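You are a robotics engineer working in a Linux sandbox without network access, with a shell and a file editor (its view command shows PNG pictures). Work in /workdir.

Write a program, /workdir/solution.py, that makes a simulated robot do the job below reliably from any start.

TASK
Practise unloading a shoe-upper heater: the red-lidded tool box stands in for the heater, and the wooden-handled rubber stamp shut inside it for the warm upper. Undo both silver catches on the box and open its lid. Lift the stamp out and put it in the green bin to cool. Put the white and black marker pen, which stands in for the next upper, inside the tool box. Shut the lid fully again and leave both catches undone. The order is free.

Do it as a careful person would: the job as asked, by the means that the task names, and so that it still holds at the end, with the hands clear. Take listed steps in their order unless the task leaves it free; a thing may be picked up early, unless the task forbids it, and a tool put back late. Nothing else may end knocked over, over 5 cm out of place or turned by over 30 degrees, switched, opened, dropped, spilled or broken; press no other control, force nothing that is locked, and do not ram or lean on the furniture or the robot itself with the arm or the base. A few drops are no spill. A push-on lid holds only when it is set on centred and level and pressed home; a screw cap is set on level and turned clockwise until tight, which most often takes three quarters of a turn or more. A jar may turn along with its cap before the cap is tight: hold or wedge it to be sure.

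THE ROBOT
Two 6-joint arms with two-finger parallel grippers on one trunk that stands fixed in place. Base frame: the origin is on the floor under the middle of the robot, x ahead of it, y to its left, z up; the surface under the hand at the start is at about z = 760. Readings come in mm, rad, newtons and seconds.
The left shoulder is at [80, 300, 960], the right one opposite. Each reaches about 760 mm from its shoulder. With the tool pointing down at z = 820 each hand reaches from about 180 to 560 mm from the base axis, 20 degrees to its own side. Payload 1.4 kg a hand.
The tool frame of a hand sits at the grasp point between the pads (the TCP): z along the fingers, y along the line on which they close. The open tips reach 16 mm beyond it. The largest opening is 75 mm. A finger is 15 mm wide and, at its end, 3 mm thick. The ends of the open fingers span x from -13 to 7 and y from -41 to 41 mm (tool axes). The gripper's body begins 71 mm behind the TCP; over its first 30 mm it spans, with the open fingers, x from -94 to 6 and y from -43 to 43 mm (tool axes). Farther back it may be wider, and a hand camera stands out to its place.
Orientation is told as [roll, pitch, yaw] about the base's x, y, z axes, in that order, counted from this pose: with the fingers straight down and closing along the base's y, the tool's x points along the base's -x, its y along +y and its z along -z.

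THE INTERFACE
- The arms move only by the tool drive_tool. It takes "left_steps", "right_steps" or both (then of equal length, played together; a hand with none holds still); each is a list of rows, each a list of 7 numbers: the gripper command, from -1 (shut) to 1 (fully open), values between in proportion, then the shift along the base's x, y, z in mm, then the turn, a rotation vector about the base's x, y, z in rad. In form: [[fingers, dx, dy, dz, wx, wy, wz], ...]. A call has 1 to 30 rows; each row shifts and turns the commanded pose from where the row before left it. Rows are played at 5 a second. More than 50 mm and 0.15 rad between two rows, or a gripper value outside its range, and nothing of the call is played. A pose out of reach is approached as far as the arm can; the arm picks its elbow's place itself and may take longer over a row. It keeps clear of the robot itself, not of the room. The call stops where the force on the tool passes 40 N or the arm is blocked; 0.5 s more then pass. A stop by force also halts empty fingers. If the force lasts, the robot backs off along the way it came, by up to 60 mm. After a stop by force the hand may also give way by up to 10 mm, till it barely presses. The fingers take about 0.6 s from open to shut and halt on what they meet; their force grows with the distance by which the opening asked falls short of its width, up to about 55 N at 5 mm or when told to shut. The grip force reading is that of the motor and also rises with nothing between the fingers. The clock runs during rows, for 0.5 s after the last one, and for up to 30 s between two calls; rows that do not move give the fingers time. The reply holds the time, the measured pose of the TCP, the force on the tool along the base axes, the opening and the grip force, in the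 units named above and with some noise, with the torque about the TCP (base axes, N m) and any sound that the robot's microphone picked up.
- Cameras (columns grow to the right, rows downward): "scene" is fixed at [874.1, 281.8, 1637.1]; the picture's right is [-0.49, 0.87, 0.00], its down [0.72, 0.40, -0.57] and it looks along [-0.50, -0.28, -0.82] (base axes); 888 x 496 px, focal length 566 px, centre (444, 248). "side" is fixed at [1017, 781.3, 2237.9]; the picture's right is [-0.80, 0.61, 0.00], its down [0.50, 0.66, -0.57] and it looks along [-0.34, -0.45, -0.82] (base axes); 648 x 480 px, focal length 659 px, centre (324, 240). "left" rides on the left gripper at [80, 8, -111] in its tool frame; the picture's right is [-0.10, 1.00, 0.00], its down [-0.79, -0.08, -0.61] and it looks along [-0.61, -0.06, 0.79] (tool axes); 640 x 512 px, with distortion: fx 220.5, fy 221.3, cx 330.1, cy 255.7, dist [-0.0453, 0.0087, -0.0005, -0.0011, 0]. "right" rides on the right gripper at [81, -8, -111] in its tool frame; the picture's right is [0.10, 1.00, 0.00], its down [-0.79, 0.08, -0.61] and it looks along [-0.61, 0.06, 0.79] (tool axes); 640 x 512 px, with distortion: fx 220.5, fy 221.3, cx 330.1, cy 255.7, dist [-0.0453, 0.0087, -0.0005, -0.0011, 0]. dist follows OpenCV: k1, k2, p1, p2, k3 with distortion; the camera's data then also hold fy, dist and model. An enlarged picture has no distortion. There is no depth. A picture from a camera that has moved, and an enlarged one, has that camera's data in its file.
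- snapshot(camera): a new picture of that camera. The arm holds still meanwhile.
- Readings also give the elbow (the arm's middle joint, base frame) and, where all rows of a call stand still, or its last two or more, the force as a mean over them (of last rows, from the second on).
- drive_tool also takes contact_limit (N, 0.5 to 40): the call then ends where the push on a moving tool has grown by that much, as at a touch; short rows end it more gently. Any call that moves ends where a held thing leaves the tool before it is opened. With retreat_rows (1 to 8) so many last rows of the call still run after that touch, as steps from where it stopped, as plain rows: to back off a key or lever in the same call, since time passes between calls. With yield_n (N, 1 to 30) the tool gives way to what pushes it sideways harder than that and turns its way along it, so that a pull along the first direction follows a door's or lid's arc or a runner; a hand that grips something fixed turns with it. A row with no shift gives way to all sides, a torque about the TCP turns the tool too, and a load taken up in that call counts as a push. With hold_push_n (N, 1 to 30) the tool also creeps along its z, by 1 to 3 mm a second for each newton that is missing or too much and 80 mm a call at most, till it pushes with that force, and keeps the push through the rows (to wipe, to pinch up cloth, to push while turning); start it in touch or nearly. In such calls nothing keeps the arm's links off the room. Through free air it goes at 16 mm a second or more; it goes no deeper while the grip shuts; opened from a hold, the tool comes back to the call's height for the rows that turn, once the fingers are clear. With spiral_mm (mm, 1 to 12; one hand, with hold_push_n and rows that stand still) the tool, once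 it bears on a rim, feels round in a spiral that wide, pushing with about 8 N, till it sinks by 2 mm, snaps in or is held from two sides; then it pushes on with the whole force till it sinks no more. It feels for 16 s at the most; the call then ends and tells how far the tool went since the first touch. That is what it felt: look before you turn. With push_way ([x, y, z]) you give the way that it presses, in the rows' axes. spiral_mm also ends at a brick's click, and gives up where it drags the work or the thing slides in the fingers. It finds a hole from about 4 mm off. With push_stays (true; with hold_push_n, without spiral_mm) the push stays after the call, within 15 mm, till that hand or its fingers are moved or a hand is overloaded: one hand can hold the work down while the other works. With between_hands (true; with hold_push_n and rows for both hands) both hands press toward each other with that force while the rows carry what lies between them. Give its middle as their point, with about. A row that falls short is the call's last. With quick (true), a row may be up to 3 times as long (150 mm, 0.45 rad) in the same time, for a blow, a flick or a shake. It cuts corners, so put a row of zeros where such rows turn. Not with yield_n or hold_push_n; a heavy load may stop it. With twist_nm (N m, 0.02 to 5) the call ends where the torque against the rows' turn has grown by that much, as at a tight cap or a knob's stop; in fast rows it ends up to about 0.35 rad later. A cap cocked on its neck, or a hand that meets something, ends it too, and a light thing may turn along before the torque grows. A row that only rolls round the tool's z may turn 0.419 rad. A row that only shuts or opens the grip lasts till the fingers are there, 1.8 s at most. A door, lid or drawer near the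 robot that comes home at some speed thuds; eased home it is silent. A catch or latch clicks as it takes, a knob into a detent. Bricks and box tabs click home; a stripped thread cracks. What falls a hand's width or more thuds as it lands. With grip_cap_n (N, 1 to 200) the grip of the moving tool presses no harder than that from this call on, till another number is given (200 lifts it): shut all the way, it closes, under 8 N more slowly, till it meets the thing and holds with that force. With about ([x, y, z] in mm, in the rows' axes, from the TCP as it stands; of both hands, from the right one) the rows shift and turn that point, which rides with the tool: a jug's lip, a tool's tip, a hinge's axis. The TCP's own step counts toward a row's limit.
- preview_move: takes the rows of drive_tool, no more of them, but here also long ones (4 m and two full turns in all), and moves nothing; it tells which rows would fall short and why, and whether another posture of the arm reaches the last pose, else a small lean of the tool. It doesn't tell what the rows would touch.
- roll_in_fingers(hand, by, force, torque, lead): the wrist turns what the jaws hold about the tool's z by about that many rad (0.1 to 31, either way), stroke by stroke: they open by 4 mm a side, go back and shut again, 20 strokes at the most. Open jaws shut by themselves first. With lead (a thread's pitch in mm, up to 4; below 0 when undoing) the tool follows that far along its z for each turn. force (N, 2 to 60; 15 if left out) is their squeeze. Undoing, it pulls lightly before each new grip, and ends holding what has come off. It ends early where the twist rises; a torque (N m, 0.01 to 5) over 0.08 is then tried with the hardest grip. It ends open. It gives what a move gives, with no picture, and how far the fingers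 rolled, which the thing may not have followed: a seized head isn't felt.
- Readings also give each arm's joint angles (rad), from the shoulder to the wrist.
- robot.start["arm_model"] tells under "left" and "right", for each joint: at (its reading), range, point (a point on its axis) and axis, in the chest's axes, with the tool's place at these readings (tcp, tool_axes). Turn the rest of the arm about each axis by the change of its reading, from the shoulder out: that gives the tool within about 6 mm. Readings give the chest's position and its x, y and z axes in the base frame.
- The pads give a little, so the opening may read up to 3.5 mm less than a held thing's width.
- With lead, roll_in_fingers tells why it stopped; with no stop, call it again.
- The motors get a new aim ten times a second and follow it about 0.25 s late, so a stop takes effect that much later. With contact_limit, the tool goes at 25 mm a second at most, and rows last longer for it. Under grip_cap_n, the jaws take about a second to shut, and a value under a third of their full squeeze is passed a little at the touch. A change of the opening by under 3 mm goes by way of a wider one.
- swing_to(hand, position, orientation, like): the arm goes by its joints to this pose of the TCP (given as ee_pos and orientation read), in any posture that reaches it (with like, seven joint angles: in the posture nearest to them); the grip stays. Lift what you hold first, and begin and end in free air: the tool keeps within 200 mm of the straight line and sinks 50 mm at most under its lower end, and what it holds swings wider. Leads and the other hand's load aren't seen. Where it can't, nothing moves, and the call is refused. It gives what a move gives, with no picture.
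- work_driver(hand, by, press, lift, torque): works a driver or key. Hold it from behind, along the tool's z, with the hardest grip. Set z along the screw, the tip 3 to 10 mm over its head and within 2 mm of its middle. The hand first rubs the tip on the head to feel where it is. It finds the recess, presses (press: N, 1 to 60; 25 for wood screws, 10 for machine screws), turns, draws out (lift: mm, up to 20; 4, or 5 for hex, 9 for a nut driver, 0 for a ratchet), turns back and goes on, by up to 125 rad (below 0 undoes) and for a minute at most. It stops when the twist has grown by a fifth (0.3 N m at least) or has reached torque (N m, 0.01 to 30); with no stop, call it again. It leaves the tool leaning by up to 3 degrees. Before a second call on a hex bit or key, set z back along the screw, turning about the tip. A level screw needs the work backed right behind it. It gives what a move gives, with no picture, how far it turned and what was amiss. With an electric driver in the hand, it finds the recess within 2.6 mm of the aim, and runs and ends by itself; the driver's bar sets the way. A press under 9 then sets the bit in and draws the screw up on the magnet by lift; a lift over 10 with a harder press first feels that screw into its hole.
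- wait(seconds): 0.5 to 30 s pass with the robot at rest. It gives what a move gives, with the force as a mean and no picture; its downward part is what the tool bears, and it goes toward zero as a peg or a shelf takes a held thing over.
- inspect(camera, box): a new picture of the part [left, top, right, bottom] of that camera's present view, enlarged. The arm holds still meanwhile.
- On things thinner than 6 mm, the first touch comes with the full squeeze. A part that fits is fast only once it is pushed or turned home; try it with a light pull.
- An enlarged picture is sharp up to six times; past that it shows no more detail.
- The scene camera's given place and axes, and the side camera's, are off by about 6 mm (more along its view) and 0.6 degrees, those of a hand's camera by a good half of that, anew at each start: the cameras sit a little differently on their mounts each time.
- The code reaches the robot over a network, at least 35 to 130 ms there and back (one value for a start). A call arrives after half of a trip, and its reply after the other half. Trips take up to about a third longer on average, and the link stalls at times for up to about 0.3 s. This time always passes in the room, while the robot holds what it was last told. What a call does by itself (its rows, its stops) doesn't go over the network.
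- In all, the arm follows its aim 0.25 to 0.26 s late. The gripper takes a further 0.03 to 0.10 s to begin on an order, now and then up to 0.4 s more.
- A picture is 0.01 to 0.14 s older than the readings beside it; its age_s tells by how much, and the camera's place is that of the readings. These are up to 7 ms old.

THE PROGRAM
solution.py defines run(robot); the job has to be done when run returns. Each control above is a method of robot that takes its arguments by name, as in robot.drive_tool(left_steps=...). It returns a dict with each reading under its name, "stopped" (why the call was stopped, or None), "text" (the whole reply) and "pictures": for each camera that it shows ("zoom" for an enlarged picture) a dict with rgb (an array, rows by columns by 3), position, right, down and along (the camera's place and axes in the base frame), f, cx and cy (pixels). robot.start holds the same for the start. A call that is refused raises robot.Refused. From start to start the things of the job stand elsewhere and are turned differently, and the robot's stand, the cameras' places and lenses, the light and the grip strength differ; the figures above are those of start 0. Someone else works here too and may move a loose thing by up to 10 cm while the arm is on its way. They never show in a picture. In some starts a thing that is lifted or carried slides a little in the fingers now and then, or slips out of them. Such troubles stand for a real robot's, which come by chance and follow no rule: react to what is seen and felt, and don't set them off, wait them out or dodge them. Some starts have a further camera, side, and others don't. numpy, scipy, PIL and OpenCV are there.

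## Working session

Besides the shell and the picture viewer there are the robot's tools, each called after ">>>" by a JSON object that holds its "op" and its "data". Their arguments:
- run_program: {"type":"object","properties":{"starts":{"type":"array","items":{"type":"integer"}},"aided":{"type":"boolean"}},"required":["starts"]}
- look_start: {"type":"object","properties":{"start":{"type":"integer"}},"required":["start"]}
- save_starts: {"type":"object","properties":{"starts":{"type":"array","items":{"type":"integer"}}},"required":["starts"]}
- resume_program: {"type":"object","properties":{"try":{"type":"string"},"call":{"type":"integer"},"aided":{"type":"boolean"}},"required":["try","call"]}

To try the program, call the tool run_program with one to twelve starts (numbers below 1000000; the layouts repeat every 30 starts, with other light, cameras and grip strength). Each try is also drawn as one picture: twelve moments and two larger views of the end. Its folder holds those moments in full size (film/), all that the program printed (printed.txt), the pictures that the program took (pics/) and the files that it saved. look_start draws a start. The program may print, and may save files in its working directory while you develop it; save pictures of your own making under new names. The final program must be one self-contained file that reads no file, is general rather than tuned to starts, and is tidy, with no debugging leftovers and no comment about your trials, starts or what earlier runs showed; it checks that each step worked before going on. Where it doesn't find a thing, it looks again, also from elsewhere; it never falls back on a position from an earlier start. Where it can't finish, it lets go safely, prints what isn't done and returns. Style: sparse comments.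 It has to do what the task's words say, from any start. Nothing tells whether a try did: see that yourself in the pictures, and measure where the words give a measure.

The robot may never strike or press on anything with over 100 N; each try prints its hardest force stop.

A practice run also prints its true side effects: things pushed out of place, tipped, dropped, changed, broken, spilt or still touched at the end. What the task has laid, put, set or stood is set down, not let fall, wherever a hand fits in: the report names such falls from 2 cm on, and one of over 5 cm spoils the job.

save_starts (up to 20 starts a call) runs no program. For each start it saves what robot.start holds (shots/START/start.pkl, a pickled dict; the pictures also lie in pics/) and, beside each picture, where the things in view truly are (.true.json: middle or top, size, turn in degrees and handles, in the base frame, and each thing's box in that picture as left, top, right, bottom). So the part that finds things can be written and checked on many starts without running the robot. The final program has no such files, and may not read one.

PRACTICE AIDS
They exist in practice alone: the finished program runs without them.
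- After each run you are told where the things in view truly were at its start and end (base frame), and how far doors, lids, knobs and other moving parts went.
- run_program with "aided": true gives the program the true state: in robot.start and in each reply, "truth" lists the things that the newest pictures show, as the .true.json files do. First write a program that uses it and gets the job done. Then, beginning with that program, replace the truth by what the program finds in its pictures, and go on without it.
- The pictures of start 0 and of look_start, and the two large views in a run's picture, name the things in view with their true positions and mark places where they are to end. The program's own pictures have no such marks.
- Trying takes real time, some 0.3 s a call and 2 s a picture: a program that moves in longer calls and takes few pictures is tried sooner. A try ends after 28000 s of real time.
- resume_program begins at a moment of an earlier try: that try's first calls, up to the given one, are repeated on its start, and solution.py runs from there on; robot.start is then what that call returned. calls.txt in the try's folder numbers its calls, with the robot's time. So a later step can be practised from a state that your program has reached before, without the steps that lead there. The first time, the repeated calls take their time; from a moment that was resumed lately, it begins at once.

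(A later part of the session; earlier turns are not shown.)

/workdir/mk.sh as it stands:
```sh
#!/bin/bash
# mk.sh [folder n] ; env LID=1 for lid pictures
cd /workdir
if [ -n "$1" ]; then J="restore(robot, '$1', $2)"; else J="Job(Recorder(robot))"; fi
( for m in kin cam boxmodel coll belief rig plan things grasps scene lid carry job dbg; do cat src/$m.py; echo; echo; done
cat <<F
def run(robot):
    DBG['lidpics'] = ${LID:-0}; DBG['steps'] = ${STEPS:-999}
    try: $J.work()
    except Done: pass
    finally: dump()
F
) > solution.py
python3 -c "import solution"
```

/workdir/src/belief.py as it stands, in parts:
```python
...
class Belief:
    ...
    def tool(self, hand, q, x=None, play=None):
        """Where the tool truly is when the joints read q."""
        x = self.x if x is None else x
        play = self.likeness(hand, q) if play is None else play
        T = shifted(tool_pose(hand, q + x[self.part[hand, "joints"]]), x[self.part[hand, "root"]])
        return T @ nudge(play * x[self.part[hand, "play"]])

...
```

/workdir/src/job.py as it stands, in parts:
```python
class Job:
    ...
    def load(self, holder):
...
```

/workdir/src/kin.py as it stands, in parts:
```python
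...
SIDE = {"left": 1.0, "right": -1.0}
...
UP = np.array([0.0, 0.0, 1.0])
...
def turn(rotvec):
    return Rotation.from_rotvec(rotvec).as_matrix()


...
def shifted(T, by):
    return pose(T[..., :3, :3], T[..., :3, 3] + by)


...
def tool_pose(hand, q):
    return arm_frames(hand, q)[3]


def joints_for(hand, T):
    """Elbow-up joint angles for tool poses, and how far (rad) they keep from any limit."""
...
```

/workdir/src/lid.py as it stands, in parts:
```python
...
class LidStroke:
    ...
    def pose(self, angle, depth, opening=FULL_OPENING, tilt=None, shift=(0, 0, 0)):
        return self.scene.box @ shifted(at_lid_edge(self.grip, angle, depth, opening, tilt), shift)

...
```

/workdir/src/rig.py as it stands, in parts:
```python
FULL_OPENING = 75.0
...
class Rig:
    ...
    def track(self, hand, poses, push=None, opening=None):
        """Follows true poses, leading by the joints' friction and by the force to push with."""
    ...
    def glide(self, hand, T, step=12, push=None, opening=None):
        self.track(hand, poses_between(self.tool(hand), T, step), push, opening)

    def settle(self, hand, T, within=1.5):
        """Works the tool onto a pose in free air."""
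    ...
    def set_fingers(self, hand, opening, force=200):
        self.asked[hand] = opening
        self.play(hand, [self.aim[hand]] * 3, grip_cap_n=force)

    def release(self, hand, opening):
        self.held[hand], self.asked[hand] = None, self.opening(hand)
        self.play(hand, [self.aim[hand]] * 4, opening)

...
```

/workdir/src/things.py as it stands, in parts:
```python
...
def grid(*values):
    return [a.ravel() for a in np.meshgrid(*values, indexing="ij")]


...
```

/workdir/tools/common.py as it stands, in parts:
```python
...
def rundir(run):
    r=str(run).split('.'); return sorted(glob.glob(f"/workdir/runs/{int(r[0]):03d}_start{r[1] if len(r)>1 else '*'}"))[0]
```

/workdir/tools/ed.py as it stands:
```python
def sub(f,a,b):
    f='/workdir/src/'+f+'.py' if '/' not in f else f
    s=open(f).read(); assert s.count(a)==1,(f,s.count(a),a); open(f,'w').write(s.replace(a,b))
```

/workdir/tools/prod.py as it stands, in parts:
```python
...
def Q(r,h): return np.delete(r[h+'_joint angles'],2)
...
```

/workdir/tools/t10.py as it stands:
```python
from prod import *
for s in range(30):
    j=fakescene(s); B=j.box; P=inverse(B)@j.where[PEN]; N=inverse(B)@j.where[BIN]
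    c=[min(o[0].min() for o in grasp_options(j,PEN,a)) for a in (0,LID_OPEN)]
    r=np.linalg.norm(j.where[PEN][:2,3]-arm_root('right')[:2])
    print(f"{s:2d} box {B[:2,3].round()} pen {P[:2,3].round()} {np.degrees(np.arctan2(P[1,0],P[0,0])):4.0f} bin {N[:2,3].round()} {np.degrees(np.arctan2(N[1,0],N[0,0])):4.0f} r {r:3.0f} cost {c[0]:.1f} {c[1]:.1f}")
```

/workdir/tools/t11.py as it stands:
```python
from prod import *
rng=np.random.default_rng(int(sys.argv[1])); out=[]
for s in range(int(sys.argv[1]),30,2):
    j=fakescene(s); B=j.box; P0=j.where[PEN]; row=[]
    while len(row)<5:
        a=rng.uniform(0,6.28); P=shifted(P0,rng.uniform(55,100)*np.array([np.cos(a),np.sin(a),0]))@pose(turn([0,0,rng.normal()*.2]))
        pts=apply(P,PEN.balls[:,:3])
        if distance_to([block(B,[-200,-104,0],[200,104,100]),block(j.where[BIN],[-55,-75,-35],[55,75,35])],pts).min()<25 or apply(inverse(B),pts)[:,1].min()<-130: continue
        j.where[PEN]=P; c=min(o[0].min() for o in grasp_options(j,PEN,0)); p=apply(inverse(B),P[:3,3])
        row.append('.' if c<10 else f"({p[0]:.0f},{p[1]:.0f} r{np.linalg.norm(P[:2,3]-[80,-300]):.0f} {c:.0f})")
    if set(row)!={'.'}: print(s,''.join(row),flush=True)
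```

```bash
cd /workdir/tools; python3 - <<'E'
from ed import sub
sub('grasps','''grid([-52, -42, -22, 0, 22, 42, 52], [*range(-50, 51, 10), -55, -45, 45, 55],
                                          np.arange(-25, 26, 5), [0, 180], np.arange(-30, 31, 10))''','''grid(both_ways(22, 42, 52, 61), both_ways(10, 20, 30, 40, 45, 50, 55, 60),
                                          both_ways(7, 14, 20, 25, 30, 35), [0, 180], both_ways(10, 20, 30))''')
sub('grasps','def lowest_fingertip(','''def both_ways(*values):
    return [0, *values, *np.negative(values)]


def lowest_fingertip(''')
sub('boxmodel','[0.0, 0.0, 196.0]','[0.0, 0.0, 193.0]')
sub('carry','grid([-45, 0, 45], np.arange(-50, 51, 10), np.arange(-30, 31, 10), [0, 180])','grid([-20, 0, 20], np.arange(-50, 51, 10), np.arange(-30, 31, 5), [0, 180])')
sub('carry','''    rig.glide(hand, scene.box @ grasp)
    rig.settle(hand, scene.box @ grasp, 2)
''','''    rig.set_fingers(hand, 44)
    rig.settle(hand, scene.box @ above, 2)
    rig.glide(hand, scene.box @ grasp)
    rig.track(hand, [scene.box @ grasp], -0.7 * UP)
''')
sub('carry','''        rig.release(hand, FULL_OPENING)
        rig.glide(hand, shifted(rig.tool(hand), 45 * UP))
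''','''        rig.release(hand, 44)
        rig.glide(hand, shifted(rig.tool(hand), 45 * UP))
        rig.set_fingers(hand, FULL_OPENING)
''')
E
export OMP_NUM_THREADS=1 OPENBLAS_NUM_THREADS=1; time python3 t10.py | awk '{printf "%s:%s/%s ", $1, $(NF-1), $NF}'; python3 t11.py 0 > /tmp/a.txt & python3 t11.py 1 > /tmp/b.txt; wait; cat /tmp/a.txt /tmp/b.txt
```

```text
0:2.7/3.1 1:2.3/9.1 2:2.3/5.1 3:1.0/2.2 4:5.8/5.8 5:1.3/1.3 6:1.0/1.0 7:1.9/2.6 8:2.2/3.4 9:1.0/1.0 10:1.1/5.7 11:1.0/1.5 12:2.2/2.2 13:1.0/2.9 14:1.4/2.6 15:2.2/3.1 16:1.4/2.1 17:1.0/1.4 18:2.0/7.0 19:1.9/4.4 20:1.8/2.6 21:1.0/1.4 22:1.5/2.4 23:1.0/1.9 24:1.1/2.0 25:1.2/1.3 26:1.5/1.4 27:inf/inf 28:2.6/5.9 29:1.5/2.6 4 ..(336,152 r690 12)(247,182 r733 inf).
18 ...(87,206 r644 12).
27 (83,185 r721 inf)(141,241 r756 inf)(110,229 r753 inf)..
real	0m48.239s
user	0m46.501s
sys	0m1.590s
```

```bash
cd /workdir; ./mk.sh
```

```text
(no output)
```

>>> {"op": "run_program", "data": {"starts": [24,26,27,0,25,29,87], "aided": true}}

```text
start 24: the program ran to its end; ended at 416 s after 295 calls; force stops 1, the hardest at 40 N; side effects: none; picture: runs/036_start24/film.png
truly, at the start (base frame, mm): left tool box catch middle [574.0, 150.0, 880.0], turned to 0.1 degrees (shut 0.0, open 80.0); right tool box catch middle [416.0, -9.0, 880.0], turned to 0.1 degrees (shut 0.0, open 80.0); tool box lid middle [575.0, -9.0, 927.0], turned to -0.0 degrees (shut 0.0, open 105.0); counting bin middle [297.0, -164.0, 795.0], turned 33.0 degrees; marker pen middle [544.0, -308.0, 769.0], turned 13.0 degrees; tool box middle [575.0, -9.0, 821.0], turned -135.0 degrees; ink pad middle [438.0, -438.0, 768.0], turned -135.0 degrees; paper packing slip middle [161.0, -281.0, 760.0], its own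 corners [[173.0, -191.0, 761.0], [72.0, -299.0, 760.0], [148.0, -371.0, 760.0], [249.0, -262.0, 761.0]], 100% lying open; battery fan speed dial middle [582.0, -540.0, 807.0], turned to 0.0 degrees (shut 0.0, open 120.0); battery fan vanes middle [579.0, -568.0, 1025.0], turned to 0.0 degrees (shut 0.0, open 180.0); battery fan middle [576.0, -609.0, 959.0], turned 175.0 degrees; reject bin middle [732.0, -484.0, 805.0], turned -135.0 degrees; small washer middle [788.0, -373.0, 765.0], turned -113.0 degrees; small washer middle [816.0, -382.0, 766.0], turned -84.0 degrees
truly, at the end (base frame, mm): left tool box catch middle [575.0, 176.0, 854.0], turned to 80.0 degrees (shut 0.0, open 80.0); right tool box catch middle [404.0, 32.0, 854.0], turned to 80.0 degrees (shut 0.0, open 80.0); tool box lid middle [570.0, 8.0, 927.0], turned to -0.0 degrees (shut 0.0, open 105.0); counting bin middle [297.0, -164.0, 795.0], turned 33.0 degrees; tool box middle [570.0, 8.0, 821.0], turned -140.0 degrees; battery fan vanes middle [579.0, -568.0, 1025.0], turned to 0.0 degrees (shut 0.0, open 180.0); ink pad middle [438.0, -438.0, 768.0], turned -135.0 degrees; battery fan middle [576.0, -609.0, 959.0], turned 175.0 degrees; battery fan speed dial middle [582.0, -540.0, 807.0], turned to 0.0 degrees (shut 0.0, open 120.0); paper packing slip middle [161.0, -281.0, 760.0], its own corners [[173.0, -191.0, 761.0], [72.0, -299.0, 760.0], [148.0, -371.0, 760.0], [249.0, -262.0, 761.0]], 100% lying open
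truly, parts that move: left tool box catch turns from 0 (shut) to 80 (open) degrees: 0.1 at the start, -0 to 80 on the way, 80 at the end; right tool box catch turns from 0 (shut) to 80 (open) degrees: 0.1 at the start, 0 to 80 on the way, 80 at the end; tool box lid turns from 0 (shut) to 105 (open) degrees: -0 at the start, -0 to 105 on the way, -0 at the end; battery fan speed dial turns from 0 (shut) to 120 (open) degrees: 0 at the start, 0 to 0 on the way, 0 at the end; battery fan vanes turns from 0 (shut) to 180 (open) degrees: 0 at the start, 0 to 0 on the way, 0 at the end
While moving the stamp from the tool box to the green bin: the left arm was stopped: stopped in row 1 (left hand): the force on the tool passed its limit at 40 N (the readings are from after the stop); the commanded pose is now the measured one.
While moving the stamp from the tool box to the green bin: the lid doesn't come up with the finger.
While shutting the lid with both catches undone: the right arm was stopped: stopped in row 3 (right hand): the held thing left the tool; the commanded pose is now the measured one.

start 26: the program ran to its end; ended at 312 s after 217 calls; force stops 0; side effects: none; picture: runs/036_start26/film.png
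truly, at the start (base frame, mm): left tool box catch middle [610.0, 256.0, 880.0], turned to 0.1 degrees (shut 0.0, open 80.0); right tool box catch middle [451.0, 97.0, 880.0], turned to 0.1 degrees (shut 0.0, open 80.0); tool box lid middle [610.0, 97.0, 927.0], turned to -0.0 degrees (shut 0.0, open 105.0); rubber stamp middle [576.0, 60.0, 803.0], turned -135.0 degrees; counting bin middle [313.0, -70.0, 795.0], turned 133.0 degrees; marker pen middle [422.0, -125.0, 769.0], turned 21.0 degrees; tool box middle [610.0, 97.0, 821.0], turned -135.0 degrees; ink pad middle [474.0, -332.0, 768.0], turned -135.0 degrees; paper packing slip middle [196.0, -175.0, 760.0], its own corners [[208.0, -85.0, 761.0], [107.0, -193.0, 760.0], [184.0, -265.0, 760.0], [285.0, -156.0, 761.0]], 100% lying open; battery fan speed dial middle [617.0, -433.0, 807.0], turned to 0.0 degrees (shut 0.0, open 120.0); battery fan middle [611.0, -503.0, 959.0], turned 175.0 degrees; battery fan vanes middle [615.0, -462.0, 1025.0], turned to 0.0 degrees (shut 0.0, open 180.0); reject bin middle [767.0, -378.0, 805.0], turned -135.0 degrees; rusty small nut middle [764.0, -403.0, 769.0], turned -90.0 degrees; rusty lock nut middle [781.0, -364.0, 770.0], turned -115.0 degrees
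truly, at the end (base frame, mm): left tool box catch middle [595.0, 268.0, 854.0], turned to 80.0 degrees (shut 0.0, open 80.0); right tool box catch middle [437.0, 110.0, 854.0], turned to 80.0 degrees (shut 0.0, open 80.0); tool box lid middle [605.0, 100.0, 927.0], turned to -0.0 degrees (shut 0.0, open 105.0); rubber stamp middle [315.0, -67.0, 803.0], turned -122.0 degrees; counting bin middle [313.0, -70.0, 795.0], turned 133.0 degrees; tool box middle [604.0, 101.0, 821.0], turned -135.0 degrees; battery fan vanes middle [615.0, -462.0, 1025.0], turned to 0.0 degrees (shut 0.0, open 180.0); ink pad middle [474.0, -332.0, 768.0], turned -135.0 degrees; battery fan middle [611.0, -503.0, 959.0], turned 175.0 degrees; paper packing slip middle [196.0, -175.0, 760.0], its own corners [[208.0, -85.0, 761.0], [107.0, -193.0, 760.0], [184.0, -265.0, 760.0], [285.0, -156.0, 761.0]], 100% lying open; battery fan speed dial middle [617.0, -433.0, 807.0], turned to 0.0 degrees (shut 0.0, open 120.0)
truly, parts that move: left tool box catch turns from 0 (shut) to 80 (open) degrees: 0.1 at the start, 0 to 80 on the way, 80 at the end; right tool box catch turns from 0 (shut) to 80 (open) degrees: 0.1 at the start, 0 to 80 on the way, 80 at the end; tool box lid turns from 0 (shut) to 105 (open) degrees: -0 at the start, -0 to 105 on the way, -0 at the end; battery fan speed dial turns from 0 (shut) to 120 (open) degrees: 0 at the start, 0 to 0 on the way, 0 at the end; battery fan vanes turns from 0 (shut) to 180 (open) degrees: 0 at the start, 0 to 0 on the way, 0 at the end

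start 27: the program ran to its end; ended at 433 s after 303 calls; force stops 0; side effects: none; picture: runs/036_start27/film.png
truly, at the start (base frame, mm): left tool box catch middle [450.0, 162.0, 880.0], turned to 0.1 degrees (shut 0.0, open 80.0); right tool box catch middle [450.0, -62.0, 880.0], turned to 0.1 degrees (shut 0.0, open 80.0); tool box lid middle [563.0, 50.0, 927.0], turned to -0.0 degrees (shut 0.0, open 105.0); counting bin middle [486.0, -267.0, 795.0], turned -129.0 degrees; marker pen middle [735.0, -92.0, 769.0], turned -125.0 degrees; tool box middle [562.0, 50.0, 821.0], turned -90.0 degrees; paper packing slip middle [462.0, -435.0, 760.0], its own corners [[407.0, -363.0, 761.0], [412.0, -511.0, 760.0], [517.0, -507.0, 760.0], [512.0, -359.0, 761.0]], 100% lying open; ink pad middle [770.0, -350.0, 768.0], turned -90.0 degrees; washer middle [633.0, 464.0, 772.0], turned -119.0 degrees; washer middle [667.0, 449.0, 770.0], turned -127.0 degrees; washer middle [659.0, 472.0, 772.0], turned 106.0 degrees; washer middle [644.0, 508.0, 770.0], turned -50.0 degrees; washer middle [691.0, 417.0, 771.0], turned 115.0 degrees; washer middle [671.0, 504.0, 770.0], turned 23.0 degrees; washer middle [655.0, 531.0, 771.0], turned 153.0 degrees; washer middle [698.0, 444.0, 768.0], turned -146.0 degrees
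truly, at the end (base frame, mm): left tool box catch middle [429.0, 172.0, 854.0], turned to 80.0 degrees (shut 0.0, open 80.0); right tool box catch middle [432.0, -52.0, 854.0], turned to 80.0 degrees (shut 0.0, open 80.0); tool box lid middle [556.0, 62.0, 927.0], turned to -0.0 degrees (shut 0.0, open 105.0); rubber stamp middle [487.0, -263.0, 803.0], turned -41.0 degrees; counting bin middle [486.0, -267.0, 795.0], turned -129.0 degrees; tool box middle [555.0, 62.0, 821.0], turned -89.0 degrees; paper packing slip middle [462.0, -435.0, 760.0], its own corners [[407.0, -363.0, 761.0], [412.0, -511.0, 760.0], [517.0, -507.0, 760.0], [512.0, -359.0, 761.0]], 100% lying open; washer middle [633.0, 464.0, 772.0], turned -119.0 degrees
truly, parts that move: left tool box catch turns from 0 (shut) to 80 (open) degrees: 0.1 at the start, 0 to 80 on the way, 80 at the end; right tool box catch turns from 0 (shut) to 80 (open) degrees: 0.1 at the start, 0 to 80 on the way, 80 at the end; tool box lid turns from 0 (shut) to 105 (open) degrees: -0 at the start, -0 to 105 on the way, -0 at the end; battery fan vanes turns from 0 (shut) to 180 (open) degrees: 0 at the start, 0 to 0 on the way, 0 at the end; battery fan speed dial turns from 0 (shut) to 120 (open) degrees: 0 at the start, 0 to 0 on the way, 0 at the end
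While laying the marker pen within reach: the right arm was stopped: stopped in row 10 (right hand): the held thing left the tool; the commanded pose is now the measured one.

start 0: the program ran to its end; ended at 315 s after 217 calls; force stops 0; side effects: none; picture: runs/036_start0/film.png
truly, at the start (base frame, mm): left tool box catch middle [574.0, 220.0, 880.0], turned to 0.1 degrees (shut 0.0, open 80.0); right tool box catch middle [416.0, 62.0, 880.0], turned to 0.1 degrees (shut 0.0, open 80.0); tool box lid middle [575.0, 62.0, 927.0], turned to -0.0 degrees (shut 0.0, open 105.0); rubber stamp middle [541.0, 25.0, 803.0], turned -135.0 degrees; counting bin middle [359.0, -173.0, 795.0], turned -143.0 degrees; marker pen middle [551.0, -180.0, 769.0], turned -131.0 degrees; tool box middle [575.0, 62.0, 821.0], turned -135.0 degrees; ink pad middle [438.0, -368.0, 768.0], turned -135.0 degrees; battery fan speed dial middle [582.0, -469.0, 807.0], turned to 0.0 degrees (shut 0.0, open 120.0); paper packing slip middle [161.0, -210.0, 760.0], its own corners [[173.0, -120.0, 761.0], [72.0, -228.0, 760.0], [148.0, -300.0, 760.0], [249.0, -192.0, 761.0]], 100% lying open; battery fan middle [576.0, -539.0, 959.0], turned 175.0 degrees; battery fan vanes middle [579.0, -497.0, 1025.0], turned to 0.0 degrees (shut 0.0, open 180.0); reject bin middle [732.0, -414.0, 805.0], turned -135.0 degrees; rusty small nut middle [728.0, -438.0, 769.0], turned -90.0 degrees; small washer middle [778.0, -273.0, 765.0], turned -106.0 degrees; small washer middle [788.0, -302.0, 765.0], turned -113.0 degrees
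truly, at the end (base frame, mm): left tool box catch middle [559.0, 233.0, 854.0], turned to 80.0 degrees (shut 0.0, open 80.0); right tool box catch middle [401.0, 74.0, 854.0], turned to 80.0 degrees (shut 0.0, open 80.0); tool box lid middle [569.0, 65.0, 927.0], turned to -0.0 degrees (shut 0.0, open 105.0); rubber stamp middle [358.0, -174.0, 803.0], turned -159.0 degrees; counting bin middle [359.0, -173.0, 795.0], turned -143.0 degrees; tool box middle [569.0, 65.0, 821.0], turned -135.0 degrees; battery fan vanes middle [579.0, -497.0, 1025.0], turned to 0.0 degrees (shut 0.0, open 180.0); ink pad middle [438.0, -368.0, 768.0], turned -135.0 degrees; battery fan middle [576.0, -539.0, 959.0], turned 175.0 degrees; battery fan speed dial middle [582.0, -469.0, 807.0], turned to 0.0 degrees (shut 0.0, open 120.0); paper packing slip middle [161.0, -210.0, 760.0], its own corners [[173.0, -120.0, 761.0], [72.0, -228.0, 760.0], [148.0, -300.0, 760.0], [249.0, -192.0, 761.0]], 100% lying open
truly, parts that move: left tool box catch turns from 0 (shut) to 80 (open) degrees: 0.1 at the start, 0 to 80 on the way, 80 at the end; right tool box catch turns from 0 (shut) to 80 (open) degrees: 0.1 at the start, -0 to 80 on the way, 80 at the end; tool box lid turns from 0 (shut) to 105 (open) degrees: -0 at the start, -0 to 105 on the way, -0 at the end; battery fan speed dial turns from 0 (shut) to 120 (open) degrees: 0 at the start, 0 to 0 on the way, 0 at the end; battery fan vanes turns from 0 (shut) to 180 (open) degrees: 0 at the start, 0 to 0 on the way, 0 at the end

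start 25: the program ran to its end; ended at 311 s after 217 calls; force stops 0; side effects: none; picture: runs/036_start25/film.png
truly, at the start (base frame, mm): left tool box catch middle [574.0, 220.0, 880.0], turned to 0.1 degrees (shut 0.0, open 80.0); right tool box catch middle [416.0, 62.0, 880.0], turned to 0.1 degrees (shut 0.0, open 80.0); tool box lid middle [575.0, 62.0, 927.0], turned to -0.0 degrees (shut 0.0, open 105.0); rubber stamp middle [541.0, 25.0, 803.0], turned -135.0 degrees; counting bin middle [342.0, -166.0, 795.0], turned -131.0 degrees; marker pen middle [477.0, -256.0, 769.0], turned -70.0 degrees; tool box middle [575.0, 62.0, 821.0], turned -135.0 degrees; ink pad middle [438.0, -368.0, 768.0], turned -135.0 degrees; battery fan speed dial middle [582.0, -469.0, 807.0], turned to 0.0 degrees (shut 0.0, open 120.0); paper packing slip middle [161.0, -210.0, 760.0], its own corners [[173.0, -120.0, 761.0], [72.0, -228.0, 760.0], [148.0, -300.0, 760.0], [249.0, -192.0, 761.0]], 100% lying open; battery fan middle [576.0, -539.0, 959.0], turned 175.0 degrees; battery fan vanes middle [579.0, -497.0, 1025.0], turned to 0.0 degrees (shut 0.0, open 180.0); reject bin middle [732.0, -414.0, 805.0], turned -135.0 degrees; rusty small nut middle [728.0, -438.0, 769.0], turned -90.0 degrees; rusty lock nut middle [746.0, -400.0, 770.0], turned -115.0 degrees; small washer middle [778.0, -273.0, 765.0], turned -106.0 degrees
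truly, at the end (base frame, mm): left tool box catch middle [562.0, 232.0, 854.0], turned to 80.0 degrees (shut 0.0, open 80.0); right tool box catch middle [403.0, 74.0, 854.0], turned to 80.0 degrees (shut 0.0, open 80.0); tool box lid middle [571.0, 64.0, 927.0], turned to -0.0 degrees (shut 0.0, open 105.0); rubber stamp middle [336.0, -167.0, 803.0], turned -177.0 degrees; counting bin middle [342.0, -166.0, 795.0], turned -131.0 degrees; tool box middle [571.0, 64.0, 821.0], turned -135.0 degrees; battery fan vanes middle [579.0, -497.0, 1025.0], turned to 0.0 degrees (shut 0.0, open 180.0); ink pad middle [438.0, -368.0, 768.0], turned -135.0 degrees; battery fan middle [576.0, -539.0, 959.0], turned 175.0 degrees; battery fan speed dial middle [582.0, -469.0, 807.0], turned to 0.0 degrees (shut 0.0, open 120.0); paper packing slip middle [161.0, -210.0, 760.0], its own corners [[173.0, -120.0, 761.0], [72.0, -228.0, 760.0], [148.0, -300.0, 760.0], [249.0, -192.0, 761.0]], 100% lying open
truly, parts that move: left tool box catch turns from 0 (shut) to 80 (open) degrees: 0.1 at the start, 0.1 to 80 on the way, 80 at the end; right tool box catch turns from 0 (shut) to 80 (open) degrees: 0.1 at the start, 0 to 80 on the way, 80 at the end; tool box lid turns from 0 (shut) to 105 (open) degrees: -0 at the start, -0 to 105 on the way, -0 at the end; battery fan speed dial turns from 0 (shut) to 120 (open) degrees: 0 at the start, 0 to 0 on the way, 0 at the end; battery fan vanes turns from 0 (shut) to 180 (open) degrees: 0 at the start, 0 to 0 on the way, 0 at the end

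start 29: the program ran to its end; ended at 331 s after 212 calls; force stops 0; side effects: none; picture: runs/036_start29/film.png
truly, at the start (base frame, mm): left tool box catch middle [574.0, 220.0, 880.0], turned to 0.1 degrees (shut 0.0, open 80.0); right tool box catch middle [416.0, 62.0, 880.0], turned to 0.1 degrees (shut 0.0, open 80.0); tool box lid middle [575.0, 62.0, 927.0], turned to -0.0 degrees (shut 0.0, open 105.0); rubber stamp middle [541.0, 25.0, 803.0], turned -135.0 degrees; counting bin middle [334.0, -131.0, 795.0], turned -150.0 degrees; marker pen middle [552.0, -207.0, 769.0], turned 36.0 degrees; tool box middle [575.0, 62.0, 821.0], turned -135.0 degrees; ink pad middle [438.0, -368.0, 768.0], turned -135.0 degrees; battery fan speed dial middle [582.0, -469.0, 807.0], turned to 0.0 degrees (shut 0.0, open 120.0); paper packing slip middle [161.0, -210.0, 760.0], its own corners [[173.0, -120.0, 761.0], [72.0, -228.0, 760.0], [148.0, -300.0, 760.0], [249.0, -192.0, 761.0]], 100% lying open; battery fan middle [576.0, -539.0, 959.0], turned 175.0 degrees; battery fan vanes middle [579.0, -497.0, 1025.0], turned to 0.0 degrees (shut 0.0, open 180.0); reject bin middle [732.0, -414.0, 805.0], turned -135.0 degrees; rusty small nut middle [728.0, -438.0, 769.0], turned -90.0 degrees; small washer middle [778.0, -273.0, 765.0], turned -106.0 degrees; small washer middle [788.0, -302.0, 765.0], turned -113.0 degrees
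truly, at the end (base frame, mm): left tool box catch middle [559.0, 232.0, 854.0], turned to 80.0 degrees (shut 0.0, open 80.0); right tool box catch middle [402.0, 73.0, 854.0], turned to 80.0 degrees (shut 0.0, open 80.0); tool box lid middle [570.0, 64.0, 927.0], turned to -0.0 degrees (shut 0.0, open 105.0); rubber stamp middle [334.0, -133.0, 803.0], turned -156.0 degrees; counting bin middle [334.0, -131.0, 795.0], turned -150.0 degrees; tool box middle [570.0, 64.0, 821.0], turned -135.0 degrees; battery fan vanes middle [579.0, -497.0, 1025.0], turned to 0.0 degrees (shut 0.0, open 180.0); ink pad middle [438.0, -368.0, 768.0], turned -135.0 degrees; battery fan middle [576.0, -539.0, 959.0], turned 175.0 degrees; battery fan speed dial middle [582.0, -469.0, 807.0], turned to 0.0 degrees (shut 0.0, open 120.0); paper packing slip middle [161.0, -210.0, 760.0], its own corners [[173.0, -120.0, 761.0], [72.0, -228.0, 760.0], [148.0, -300.0, 760.0], [249.0, -192.0, 761.0]], 100% lying open
truly, parts that move: left tool box catch turns from 0 (shut) to 80 (open) degrees: 0.1 at the start, -0 to 80 on the way, 80 at the end; right tool box catch turns from 0 (shut) to 80 (open) degrees: 0.1 at the start, 0 to 80 on the way, 80 at the end; tool box lid turns from 0 (shut) to 105 (open) degrees: -0 at the start, -0 to 105 on the way, -0 at the end; battery fan speed dial turns from 0 (shut) to 120 (open) degrees: 0 at the start, 0 to 0 on the way, 0 at the end; battery fan vanes turns from 0 (shut) to 180 (open) degrees: 0 at the start, 0 to 0 on the way, 0 at the end

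start 87: the program ran to its end; ended at 423 s after 285 calls; force stops 0; side effects: none; picture: runs/036_start87/film.png
truly, at the start (base frame, mm): left tool box catch middle [450.0, 162.0, 880.0], turned to 0.1 degrees (shut 0.0, open 80.0); right tool box catch middle [450.0, -62.0, 880.0], turned to 0.1 degrees (shut 0.0, open 80.0); tool box lid middle [563.0, 50.0, 927.0], turned to -0.0 degrees (shut 0.0, open 105.0); counting bin middle [486.0, -267.0, 795.0], turned -129.0 degrees; marker pen middle [735.0, -92.0, 769.0], turned -125.0 degrees; tool box middle [562.0, 50.0, 821.0], turned -90.0 degrees; paper packing slip middle [462.0, -435.0, 760.0], its own corners [[407.0, -363.0, 761.0], [412.0, -511.0, 760.0], [517.0, -507.0, 760.0], [512.0, -359.0, 761.0]], 100% lying open; ink pad middle [770.0, -350.0, 768.0], turned -90.0 degrees; washer middle [659.0, 472.0, 772.0], turned 106.0 degrees; washer middle [644.0, 508.0, 770.0], turned -50.0 degrees; washer middle [698.0, 444.0, 768.0], turned -146.0 degrees; washer middle [671.0, 504.0, 770.0], turned 23.0 degrees; washer middle [655.0, 531.0, 771.0], turned 153.0 degrees; washer middle [687.0, 473.0, 772.0], turned 103.0 degrees; washer middle [695.0, 469.0, 770.0], turned 106.0 degrees; washer middle [721.0, 412.0, 774.0], turned 63.0 degrees
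truly, at the end (base frame, mm): left tool box catch middle [429.0, 173.0, 854.0], turned to 80.0 degrees (shut 0.0, open 80.0); right tool box catch middle [431.0, -51.0, 854.0], turned to 80.0 degrees (shut 0.0, open 80.0); tool box lid middle [555.0, 62.0, 927.0], turned to -0.0 degrees (shut 0.0, open 105.0); rubber stamp middle [482.0, -266.0, 803.0], turned -114.0 degrees; counting bin middle [478.0, -260.0, 795.0], turned -129.0 degrees; tool box middle [555.0, 62.0, 821.0], turned -89.0 degrees; paper packing slip middle [462.0, -435.0, 760.0], its own corners [[407.0, -363.0, 761.0], [412.0, -511.0, 760.0], [517.0, -507.0, 760.0], [512.0, -359.0, 761.0]], 100% lying open
truly, parts that move: left tool box catch turns from 0 (shut) to 80 (open) degrees: 0.1 at the start, 0 to 80 on the way, 80 at the end; right tool box catch turns from 0 (shut) to 80 (open) degrees: 0.1 at the start, 0 to 80 on the way, 80 at the end; tool box lid turns from 0 (shut) to 105 (open) degrees: -0 at the start, -0 to 105 on the way, -0 at the end; battery fan vanes turns from 0 (shut) to 180 (open) degrees: 0 at the start, 0 to 0 on the way, 0 at the end; battery fan speed dial turns from 0 (shut) to 120 (open) degrees: 0 at the start, 0 to 0 on the way, 0 at the end
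```

```bash
cd /workdir; ./nn 36.24 0 400 | grep -vE "match|green bin|checkpoint|again|grasp|place \[" | cut -c1-130 | grep -vE "swing|carry', (44|54|62)"
```

```text
18 survey marker pen [233.3 184.2 9] up 1.0 err [2.1 3.3 0] yaw -1
22 come_to_box 8 True
22 catch 112.0 2.96 box [583 -9.5] -135.1 true [576 -11] -135.0 [0.1, 0.1, -0.0]
33 stopped stopped in row 1 (left hand): the force on the tool passed its limit at 40 N (the readings are from after the stop); th
33 TROUBLE the left arm was stopped: stopped in row 1 (left hand): the force on the tool passed its limit at 40 N (the readings ar
38 come_to_box 10 True
38 catch 112.0 0.86 box [583.2 -9.5] -135.1 true [577 -11] -135.0 [0.1, 68.9, -0.0]
42 come_to_box 16 True
42 catch -112.0 3.01 box [583.5 -9.5] -135.1 true [577 -11] -135.0 [0.1, 68.9, -0.0]
49 settle 4 1.0
54 snap 8 [-110.5 -149.1 122.1]
60 catch -112.0 0.77 box [583.6 -7.7] -135.1 true [577 -11] -135.0 [80.0, 69.1, -0.0]
61 stroke left [0 -90 0 0 80]
65 come_to_box 11 True
73 @ ('lift', 4) tip [-2.1 -102.6 139.4] depth 0 a 4.2 lag [-12.5 -36.8] 74.9 
74 @ ('lift', 10) tip [-1.5 -94.4 172.9] depth 2 a 13.7 lag [-2.2 -15.1] 74.7 
75 heard thud
79 read_lid [0.95, 0.05]
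79 place_box [3, 3, 0.012] box [585.1 -10.6] -135.1 true [578 -12] -135.0 [80.0, 69.7, -0.0]
79 TROUBLE the lid doesn't come up with the finger
83 come_to_box 24 True
83 catch 112.0 0.86 box [585 -10.5] -135.1 true [578 -12] -135.0 [80.0, 69.7, -0.0]
87 come_to_box 16 True
87 catch -112.0 0.86 box [585 -10.5] -135.1 true [578 -12] -135.0 [80.0, 69.7, -0.0]
87 stroke left [0 -90 0 0 80]
91 come_to_box 16 True
98 settle 4 7.4
102 @ ('lift', 4) tip [-0.6 -102.5 137] depth 0 a 3.6 lag [-15 -43.8] 74.8 
103 @ ('lift', 10) tip [-1.4 -95.2 169.3] depth 2 a 12.6 lag [-3.1 -18.7] 74.9 
104 @ ('lift', 20) tip [-1.2 -86.9 197.5] depth 2 a 20.7 lag [-0 -17] 75.1 
105 @ ('carry', 32, 14) tip [-2.1 -52.1 242.6] depth 13 a 34.7 lag [0.9 -21.4] 74.7 
109 @ pinch tip [-2.3 32.1 313.8] depth 17 a 64.2 lag [4 -16.7] 11.3 
119 read_lid [0.0, 0.99]
119 place_box [3, 3, 0.012] box [582.8 -10.3] -135.0 true [574 -10] -135.0 [80.0, 75.0, 105.0]
122 seek stamp [48.8 0.3 43] up 1.0 err [9.5 -1 0] yaw 1
135 settle 4 1.5
141 settle 4 6.3
141 down [1.1 2.7 5.6]
142 gripped 29.6 [0.8 3.1 6.7]
155 settle 4 0.6
157 set down [-0.2 -0.1 9.8] [3 2.1 17.6]
176 settle 4 5.4
178 down [2.4 -1.5 -1.4]
179 gripped 15.7 [2.5 -1.1 -1.4]
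180 handover [(16), (10), (-90), (0), (20.0)] [(130), (-20), (190), (160), (0), (40)]
188 settle 4 6.0
197 settle 4 7.6
198 taken 17.0 15.6 [3.8 -0.4 15.9] [1 -1.4 -7.6]
213 settle 4 10.9
215 set down [-12.1 13.9 5] [1.1 4 16.9]
221 stroke right [155 90 30 20 72]
229 stopped stopped in row 3 (right hand): the held thing left the tool; the commanded pose is now the measured one
235 read_lid [0.0, 1.0]
235 place_box [3, 3, 0.012] box [582.9 -9.4] -134.9 true [575 -9] -135.0 [80.0, 75.7, 105.0]
235 TROUBLE the right arm was stopped: stopped in row 3 (right hand): the held thing left the tool; the commanded pose is now the 
235 stroke right [155 90 15 40 72]
242 @ pinch tip [138.2 184.7 317] depth 17 a 108.6 lag [-0.6 -3.9] 3.9 
246 @ pinch tip [140.2 107.4 331] depth 30 a 83.5 lag [0.4 5] 3.8 
252 @ loose tip [136.1 4.1 279.2] depth 45 a 46.1 lag [2.1 -1.6] 74.8 
253 @ ('carry', 30, (45)) tip [142.1 -32 225.7] depth 41 a 32.1 lag [-0.2 -1] 74.9 
254 @ ('carry', 22, (41)) tip [144.2 -52.2 192.4] depth 37 a 24.8 lag [-3.3 2.6] 74.9 
255 @ ('carry', 20, 24) tip [147.8 -64.1 188.6] depth 27 a 22.3 lag [2.2 -3] 74.9 
257 place_box [15, 15, 0.06] box [572.6 16.4] -142.0 true [567.7 12.5] -142.0 [80.0, 80.0, 27.6]
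257 half 23.83168991509531 box [572.6 16.4] -142.0 true [567.7 12.5] -142.0 [80.0, 80.0, 27.6]
258 @ ('carry', 14, 12) tip [155.4 -79.6 174.4] depth 17 a 16.4 lag [1.9 -6.5] 74.9 
259 @ ('carry', 6, 8) tip [155 -87.4 149.3] depth 14 a 8.5 lag [3.2 -7.7] 74.9 
260 @ ('carry', 1.2, 5) tip [154.9 -87.1 149.3] depth 14 a 8.4 lag [10.6 7.4] 74.9 
261 @ ('carry', 1.2, -7) tip [155.9 -88.3 158.5] depth 11 a 10.7 lag [21.2 16.2] 74.9 
263 @ down tip [156.6 -92.6 128] depth 11 a 2.3 lag [21 16] 74.9 
264 @ ('carry', 1.2, -14) tip [159.3 -92.6 157.8] depth 7 a 10.1 lag [23.5 13.2] 74.9 
266 @ down tip [161.3 -98.1 129.2] depth 4 a 1.9 lag [21.8 14.9] 74.8 
267 @ ('carry', 1.2, -22) tip [161.7 -95.9 157.9] depth 4 a 9.8 lag [28.4 10.8] 74.9 
269 @ down tip [164 -100.3 131] depth 2 a 2.2 lag [27.9 14.2] 74.9 
270 @ ('carry', 1.2, -32) tip [166.9 -103.8 157.7] depth 0 a 9.1 lag [28.6 7.9] 74.9 
271 heard thud
272 @ down tip [166.9 -105.4 144.9] depth 0 a 5.6 lag [30.4 24.9] 74.8 
277 read_lid [0.95, 0.04]
277 place_box [3, 3, 0.012] box [576.6 9.7] -140.6 true [569.9 7.2] -140.0 [80.0, 80.0, -0.0]
283 come_to_box 13 True
283 catch 112.0 0.89 box [576.4 9.7] -140.6 true [571.9 6.2] -140.0 [80.0, 80.0, -0.0]
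288 come_to_box 10 True
288 catch -112.0 0.85 box [576.4 9.7] -140.6 true [571.9 6.2] -140.0 [80.0, 80.0, -0.0]
293 ajar -0.1
```

View /workdir/runs/036_start24/film.png

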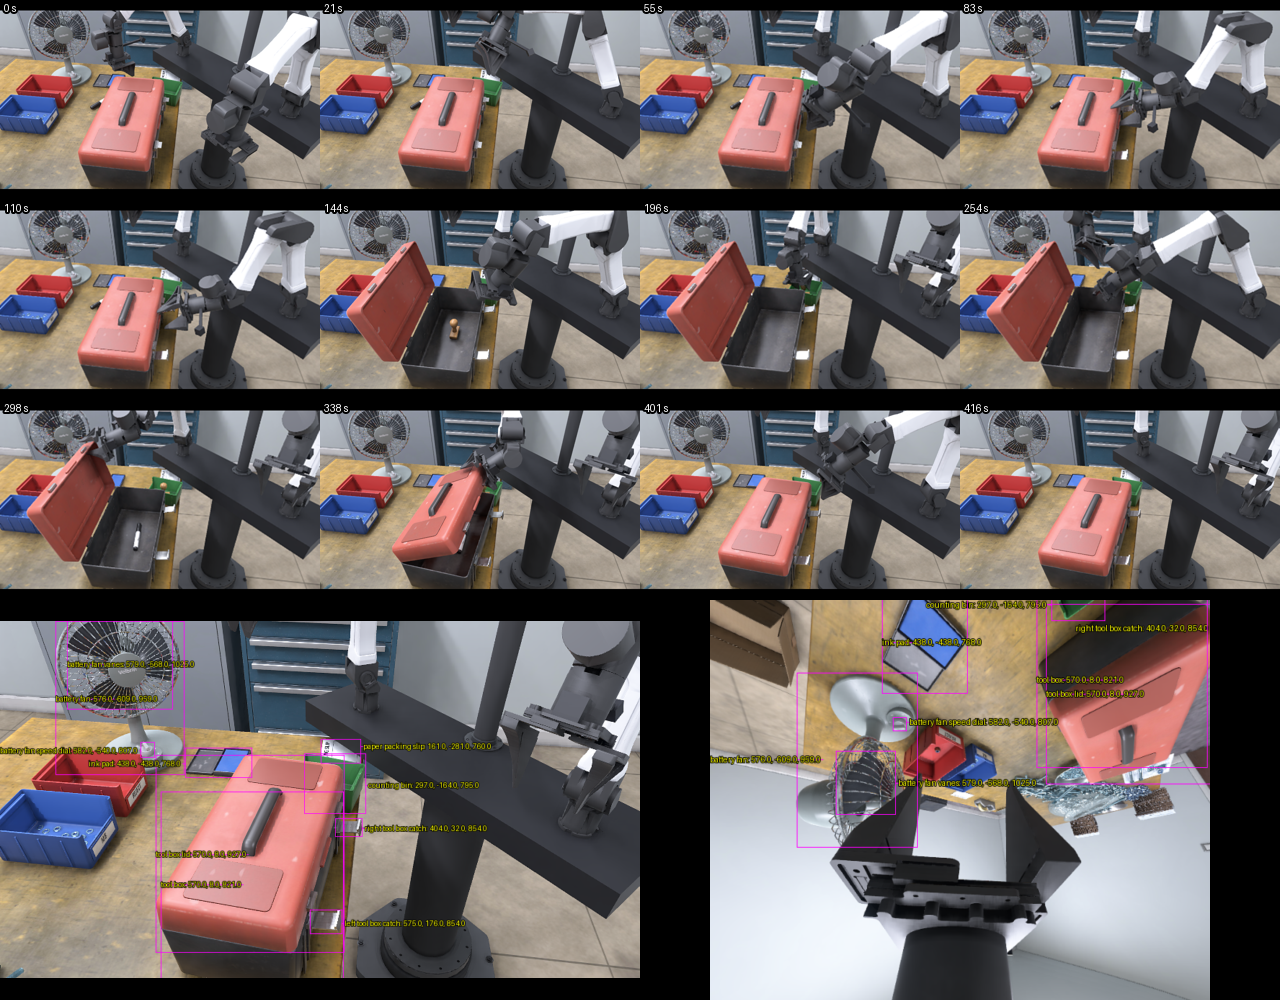

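```bash
cd /workdir/tools; cat > fr.py <<'E'
from prod import *
np.set_printoptions(precision=2,suppress=True,linewidth=200)
def series(run):
    L=pickle.load(open(rundir(run)+'/log.pkl','rb'))['calls']; c0=L[0][2]
    aim={h:tool_pose(h,Q(c0,h)) for h in SIDE}; last={h:Q(c0,h) for h in SIDE}; out={h:[] for h in SIDE}
    for n,(name,kw,c) in enumerate(L):
        if name!='drive_tool': continue
        h='left' if 'left_steps' in kw else 'right'; qs=[joints_for(h,aim[h])[0]]
        for r in kw[h+'_steps']:
            aim[h]=pose(turn(r[4:])@aim[h][:3,:3],aim[h][:3,3]+r[1:4]); qs.append(joints_for(h,aim[h])[0])
        q=Q(c,h)
        if c['stopped']: aim[h]=tool_pose(h,q)
        else: out[h].append(dict(n=n,aims=np.array(qs),q=q,q0=last[h],op=c[h+'_opening']))
        last[h]=q
    return out
if __name__=='__main__':
  for r in sys.argv[1].split(','):
    S=series(r)
    for h in SIDE:
        D=[d for d in S[h] if len(d['aims'])>7 and d['op']>70]; mid=[];half=[]
        for j in range(6):
            e=np.degrees([d['aims'][-1,j]-d['q'][j] for d in D]); v=np.degrees([d['aims'][-1,j]-d['aims'][-4,j] for d in D])
            p,m=np.median(e[v>1.5]),np.median(e[v<-1.5]); mid.append((p+m)/2); half.append((p-m)/2)
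        print(r,h[0],'bias',np.array(mid),'fric',np.array(half))
E
python3 fr.py 36.24,36.26,36.27,36.0,36.25,36.29,36.87,35.28,35.19,35.21,35.22,35.23 2>/dev/null
```

```text
36.24 l bias [-0.02  0.36  1.27 -1.03 -0.62  0.13] fric [ 0.28  0.61  0.66  1.61 -0.08  0.48]
36.24 r bias [ 0.16 -0.41  2.03 -0.08  0.19  0.49] fric [0.18 1.02 3.5  0.58 0.38 0.37]
36.26 l bias [ 0.14  0.28 -0.31 -0.13  0.02  0.03] fric [0.04 0.52 0.42 0.35 0.38 0.31]
36.26 r bias [-0.26 -0.01 -0.44  0.21 -0.13 -0.06] fric [0.32 0.56 0.45 0.62 0.26 0.54]
36.27 l bias [ 0.25 -0.01 -0.2   0.25  0.34 -0.15] fric [0.19 0.48 0.43 0.34 0.26 0.33]
36.27 r bias [-0.24  0.02 -0.04  0.23   nan -0.1 ] fric [0.35 0.68 0.58 0.54  nan 0.18]
36.0 l bias [ 0.13 -0.1   0.04  0.02 -0.09  0.11] fric [0.24 0.39 0.52 0.21 0.28 0.21]
36.0 r bias [ 0.02  0.11 -0.43  0.06  0.01  0.1 ] fric [0.09 0.52 0.52 0.46 0.49 0.27]
36.25 l bias [ 0.04  0.08 -0.25  0.13 -0.05  0.01] fric [0.26 0.46 0.46 0.22 0.23 0.37]
36.25 r bias [-0.17  0.11   nan -0.11  0.05  0.09] fric [0.16 0.47  nan 0.43 0.21 0.17]
36.29 l bias [ 0.22 -0.    0.13 -0.36  0.12  0.01] fric [0.07 0.39 0.45 0.21 0.58 0.3 ]
36.29 r bias [-0.18 -0.39  0.4  -0.28 -0.01 -0.13] fric [0.12 0.35 0.6  0.34 0.5  0.27]
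36.87 l bias [-0.16  0.06 -0.   -0.51 -0.03  0.06] fric [0.34 0.7  0.45 0.4  0.35 0.31]
36.87 r bias [ 0.1   0.06  0.09 -0.06  0.    0.08] fric [0.13 0.51 0.39 0.51 0.49 0.11]
35.28 l bias [ 0.01 -0.01 -0.15  0.08  0.06  0.06] fric [0.26 0.37 0.45 0.22 0.5  0.31]
35.28 r bias [ 0.1  -0.02 -0.14 -0.11  0.27  0.21] fric [0.14 0.5  0.69 0.3  0.09 0.13]
35.19 l bias [ 0.03  0.06 -0.26 -0.07  0.07  0.17] fric [0.16 0.37 0.46 0.27 0.47 0.38]
35.19 r bias [ 0.01  0.13 -0.37  0.12  0.08 -0.03] fric [0.2  0.52 0.37 0.33 0.28 0.42]
35.21 l bias [ 0.04  0.08  0.15 -0.25 -0.    0.01] fric [0.28 0.5  0.35 0.19 0.46 0.28]
35.21 r bias [-0.16 -0.14 -0.19  0.07  0.06 -0.09] fric [-0.09  0.33  0.6   0.37  0.32  0.03]
35.22 l bias [ 0.02  0.06 -0.19 -0.14  0.15  0.07] fric [0.23 0.46 0.54 0.36 0.51 0.34]
35.22 r bias [-0.16  0.1  -0.02 -0.05 -0.1   0.07] fric [0.16 0.54 0.4  0.34 0.3  0.36]
35.23 l bias [ 0.05  0.   -0.11 -0.3   0.01 -0.  ] fric [0.18 0.54 0.62 0.31 0.45 0.34]
35.23 r bias [-0.28  0.1  -0.07  0.12 -0.16  0.01] fric [0.29 0.64 0.46 0.29 0.34 0.52]
```

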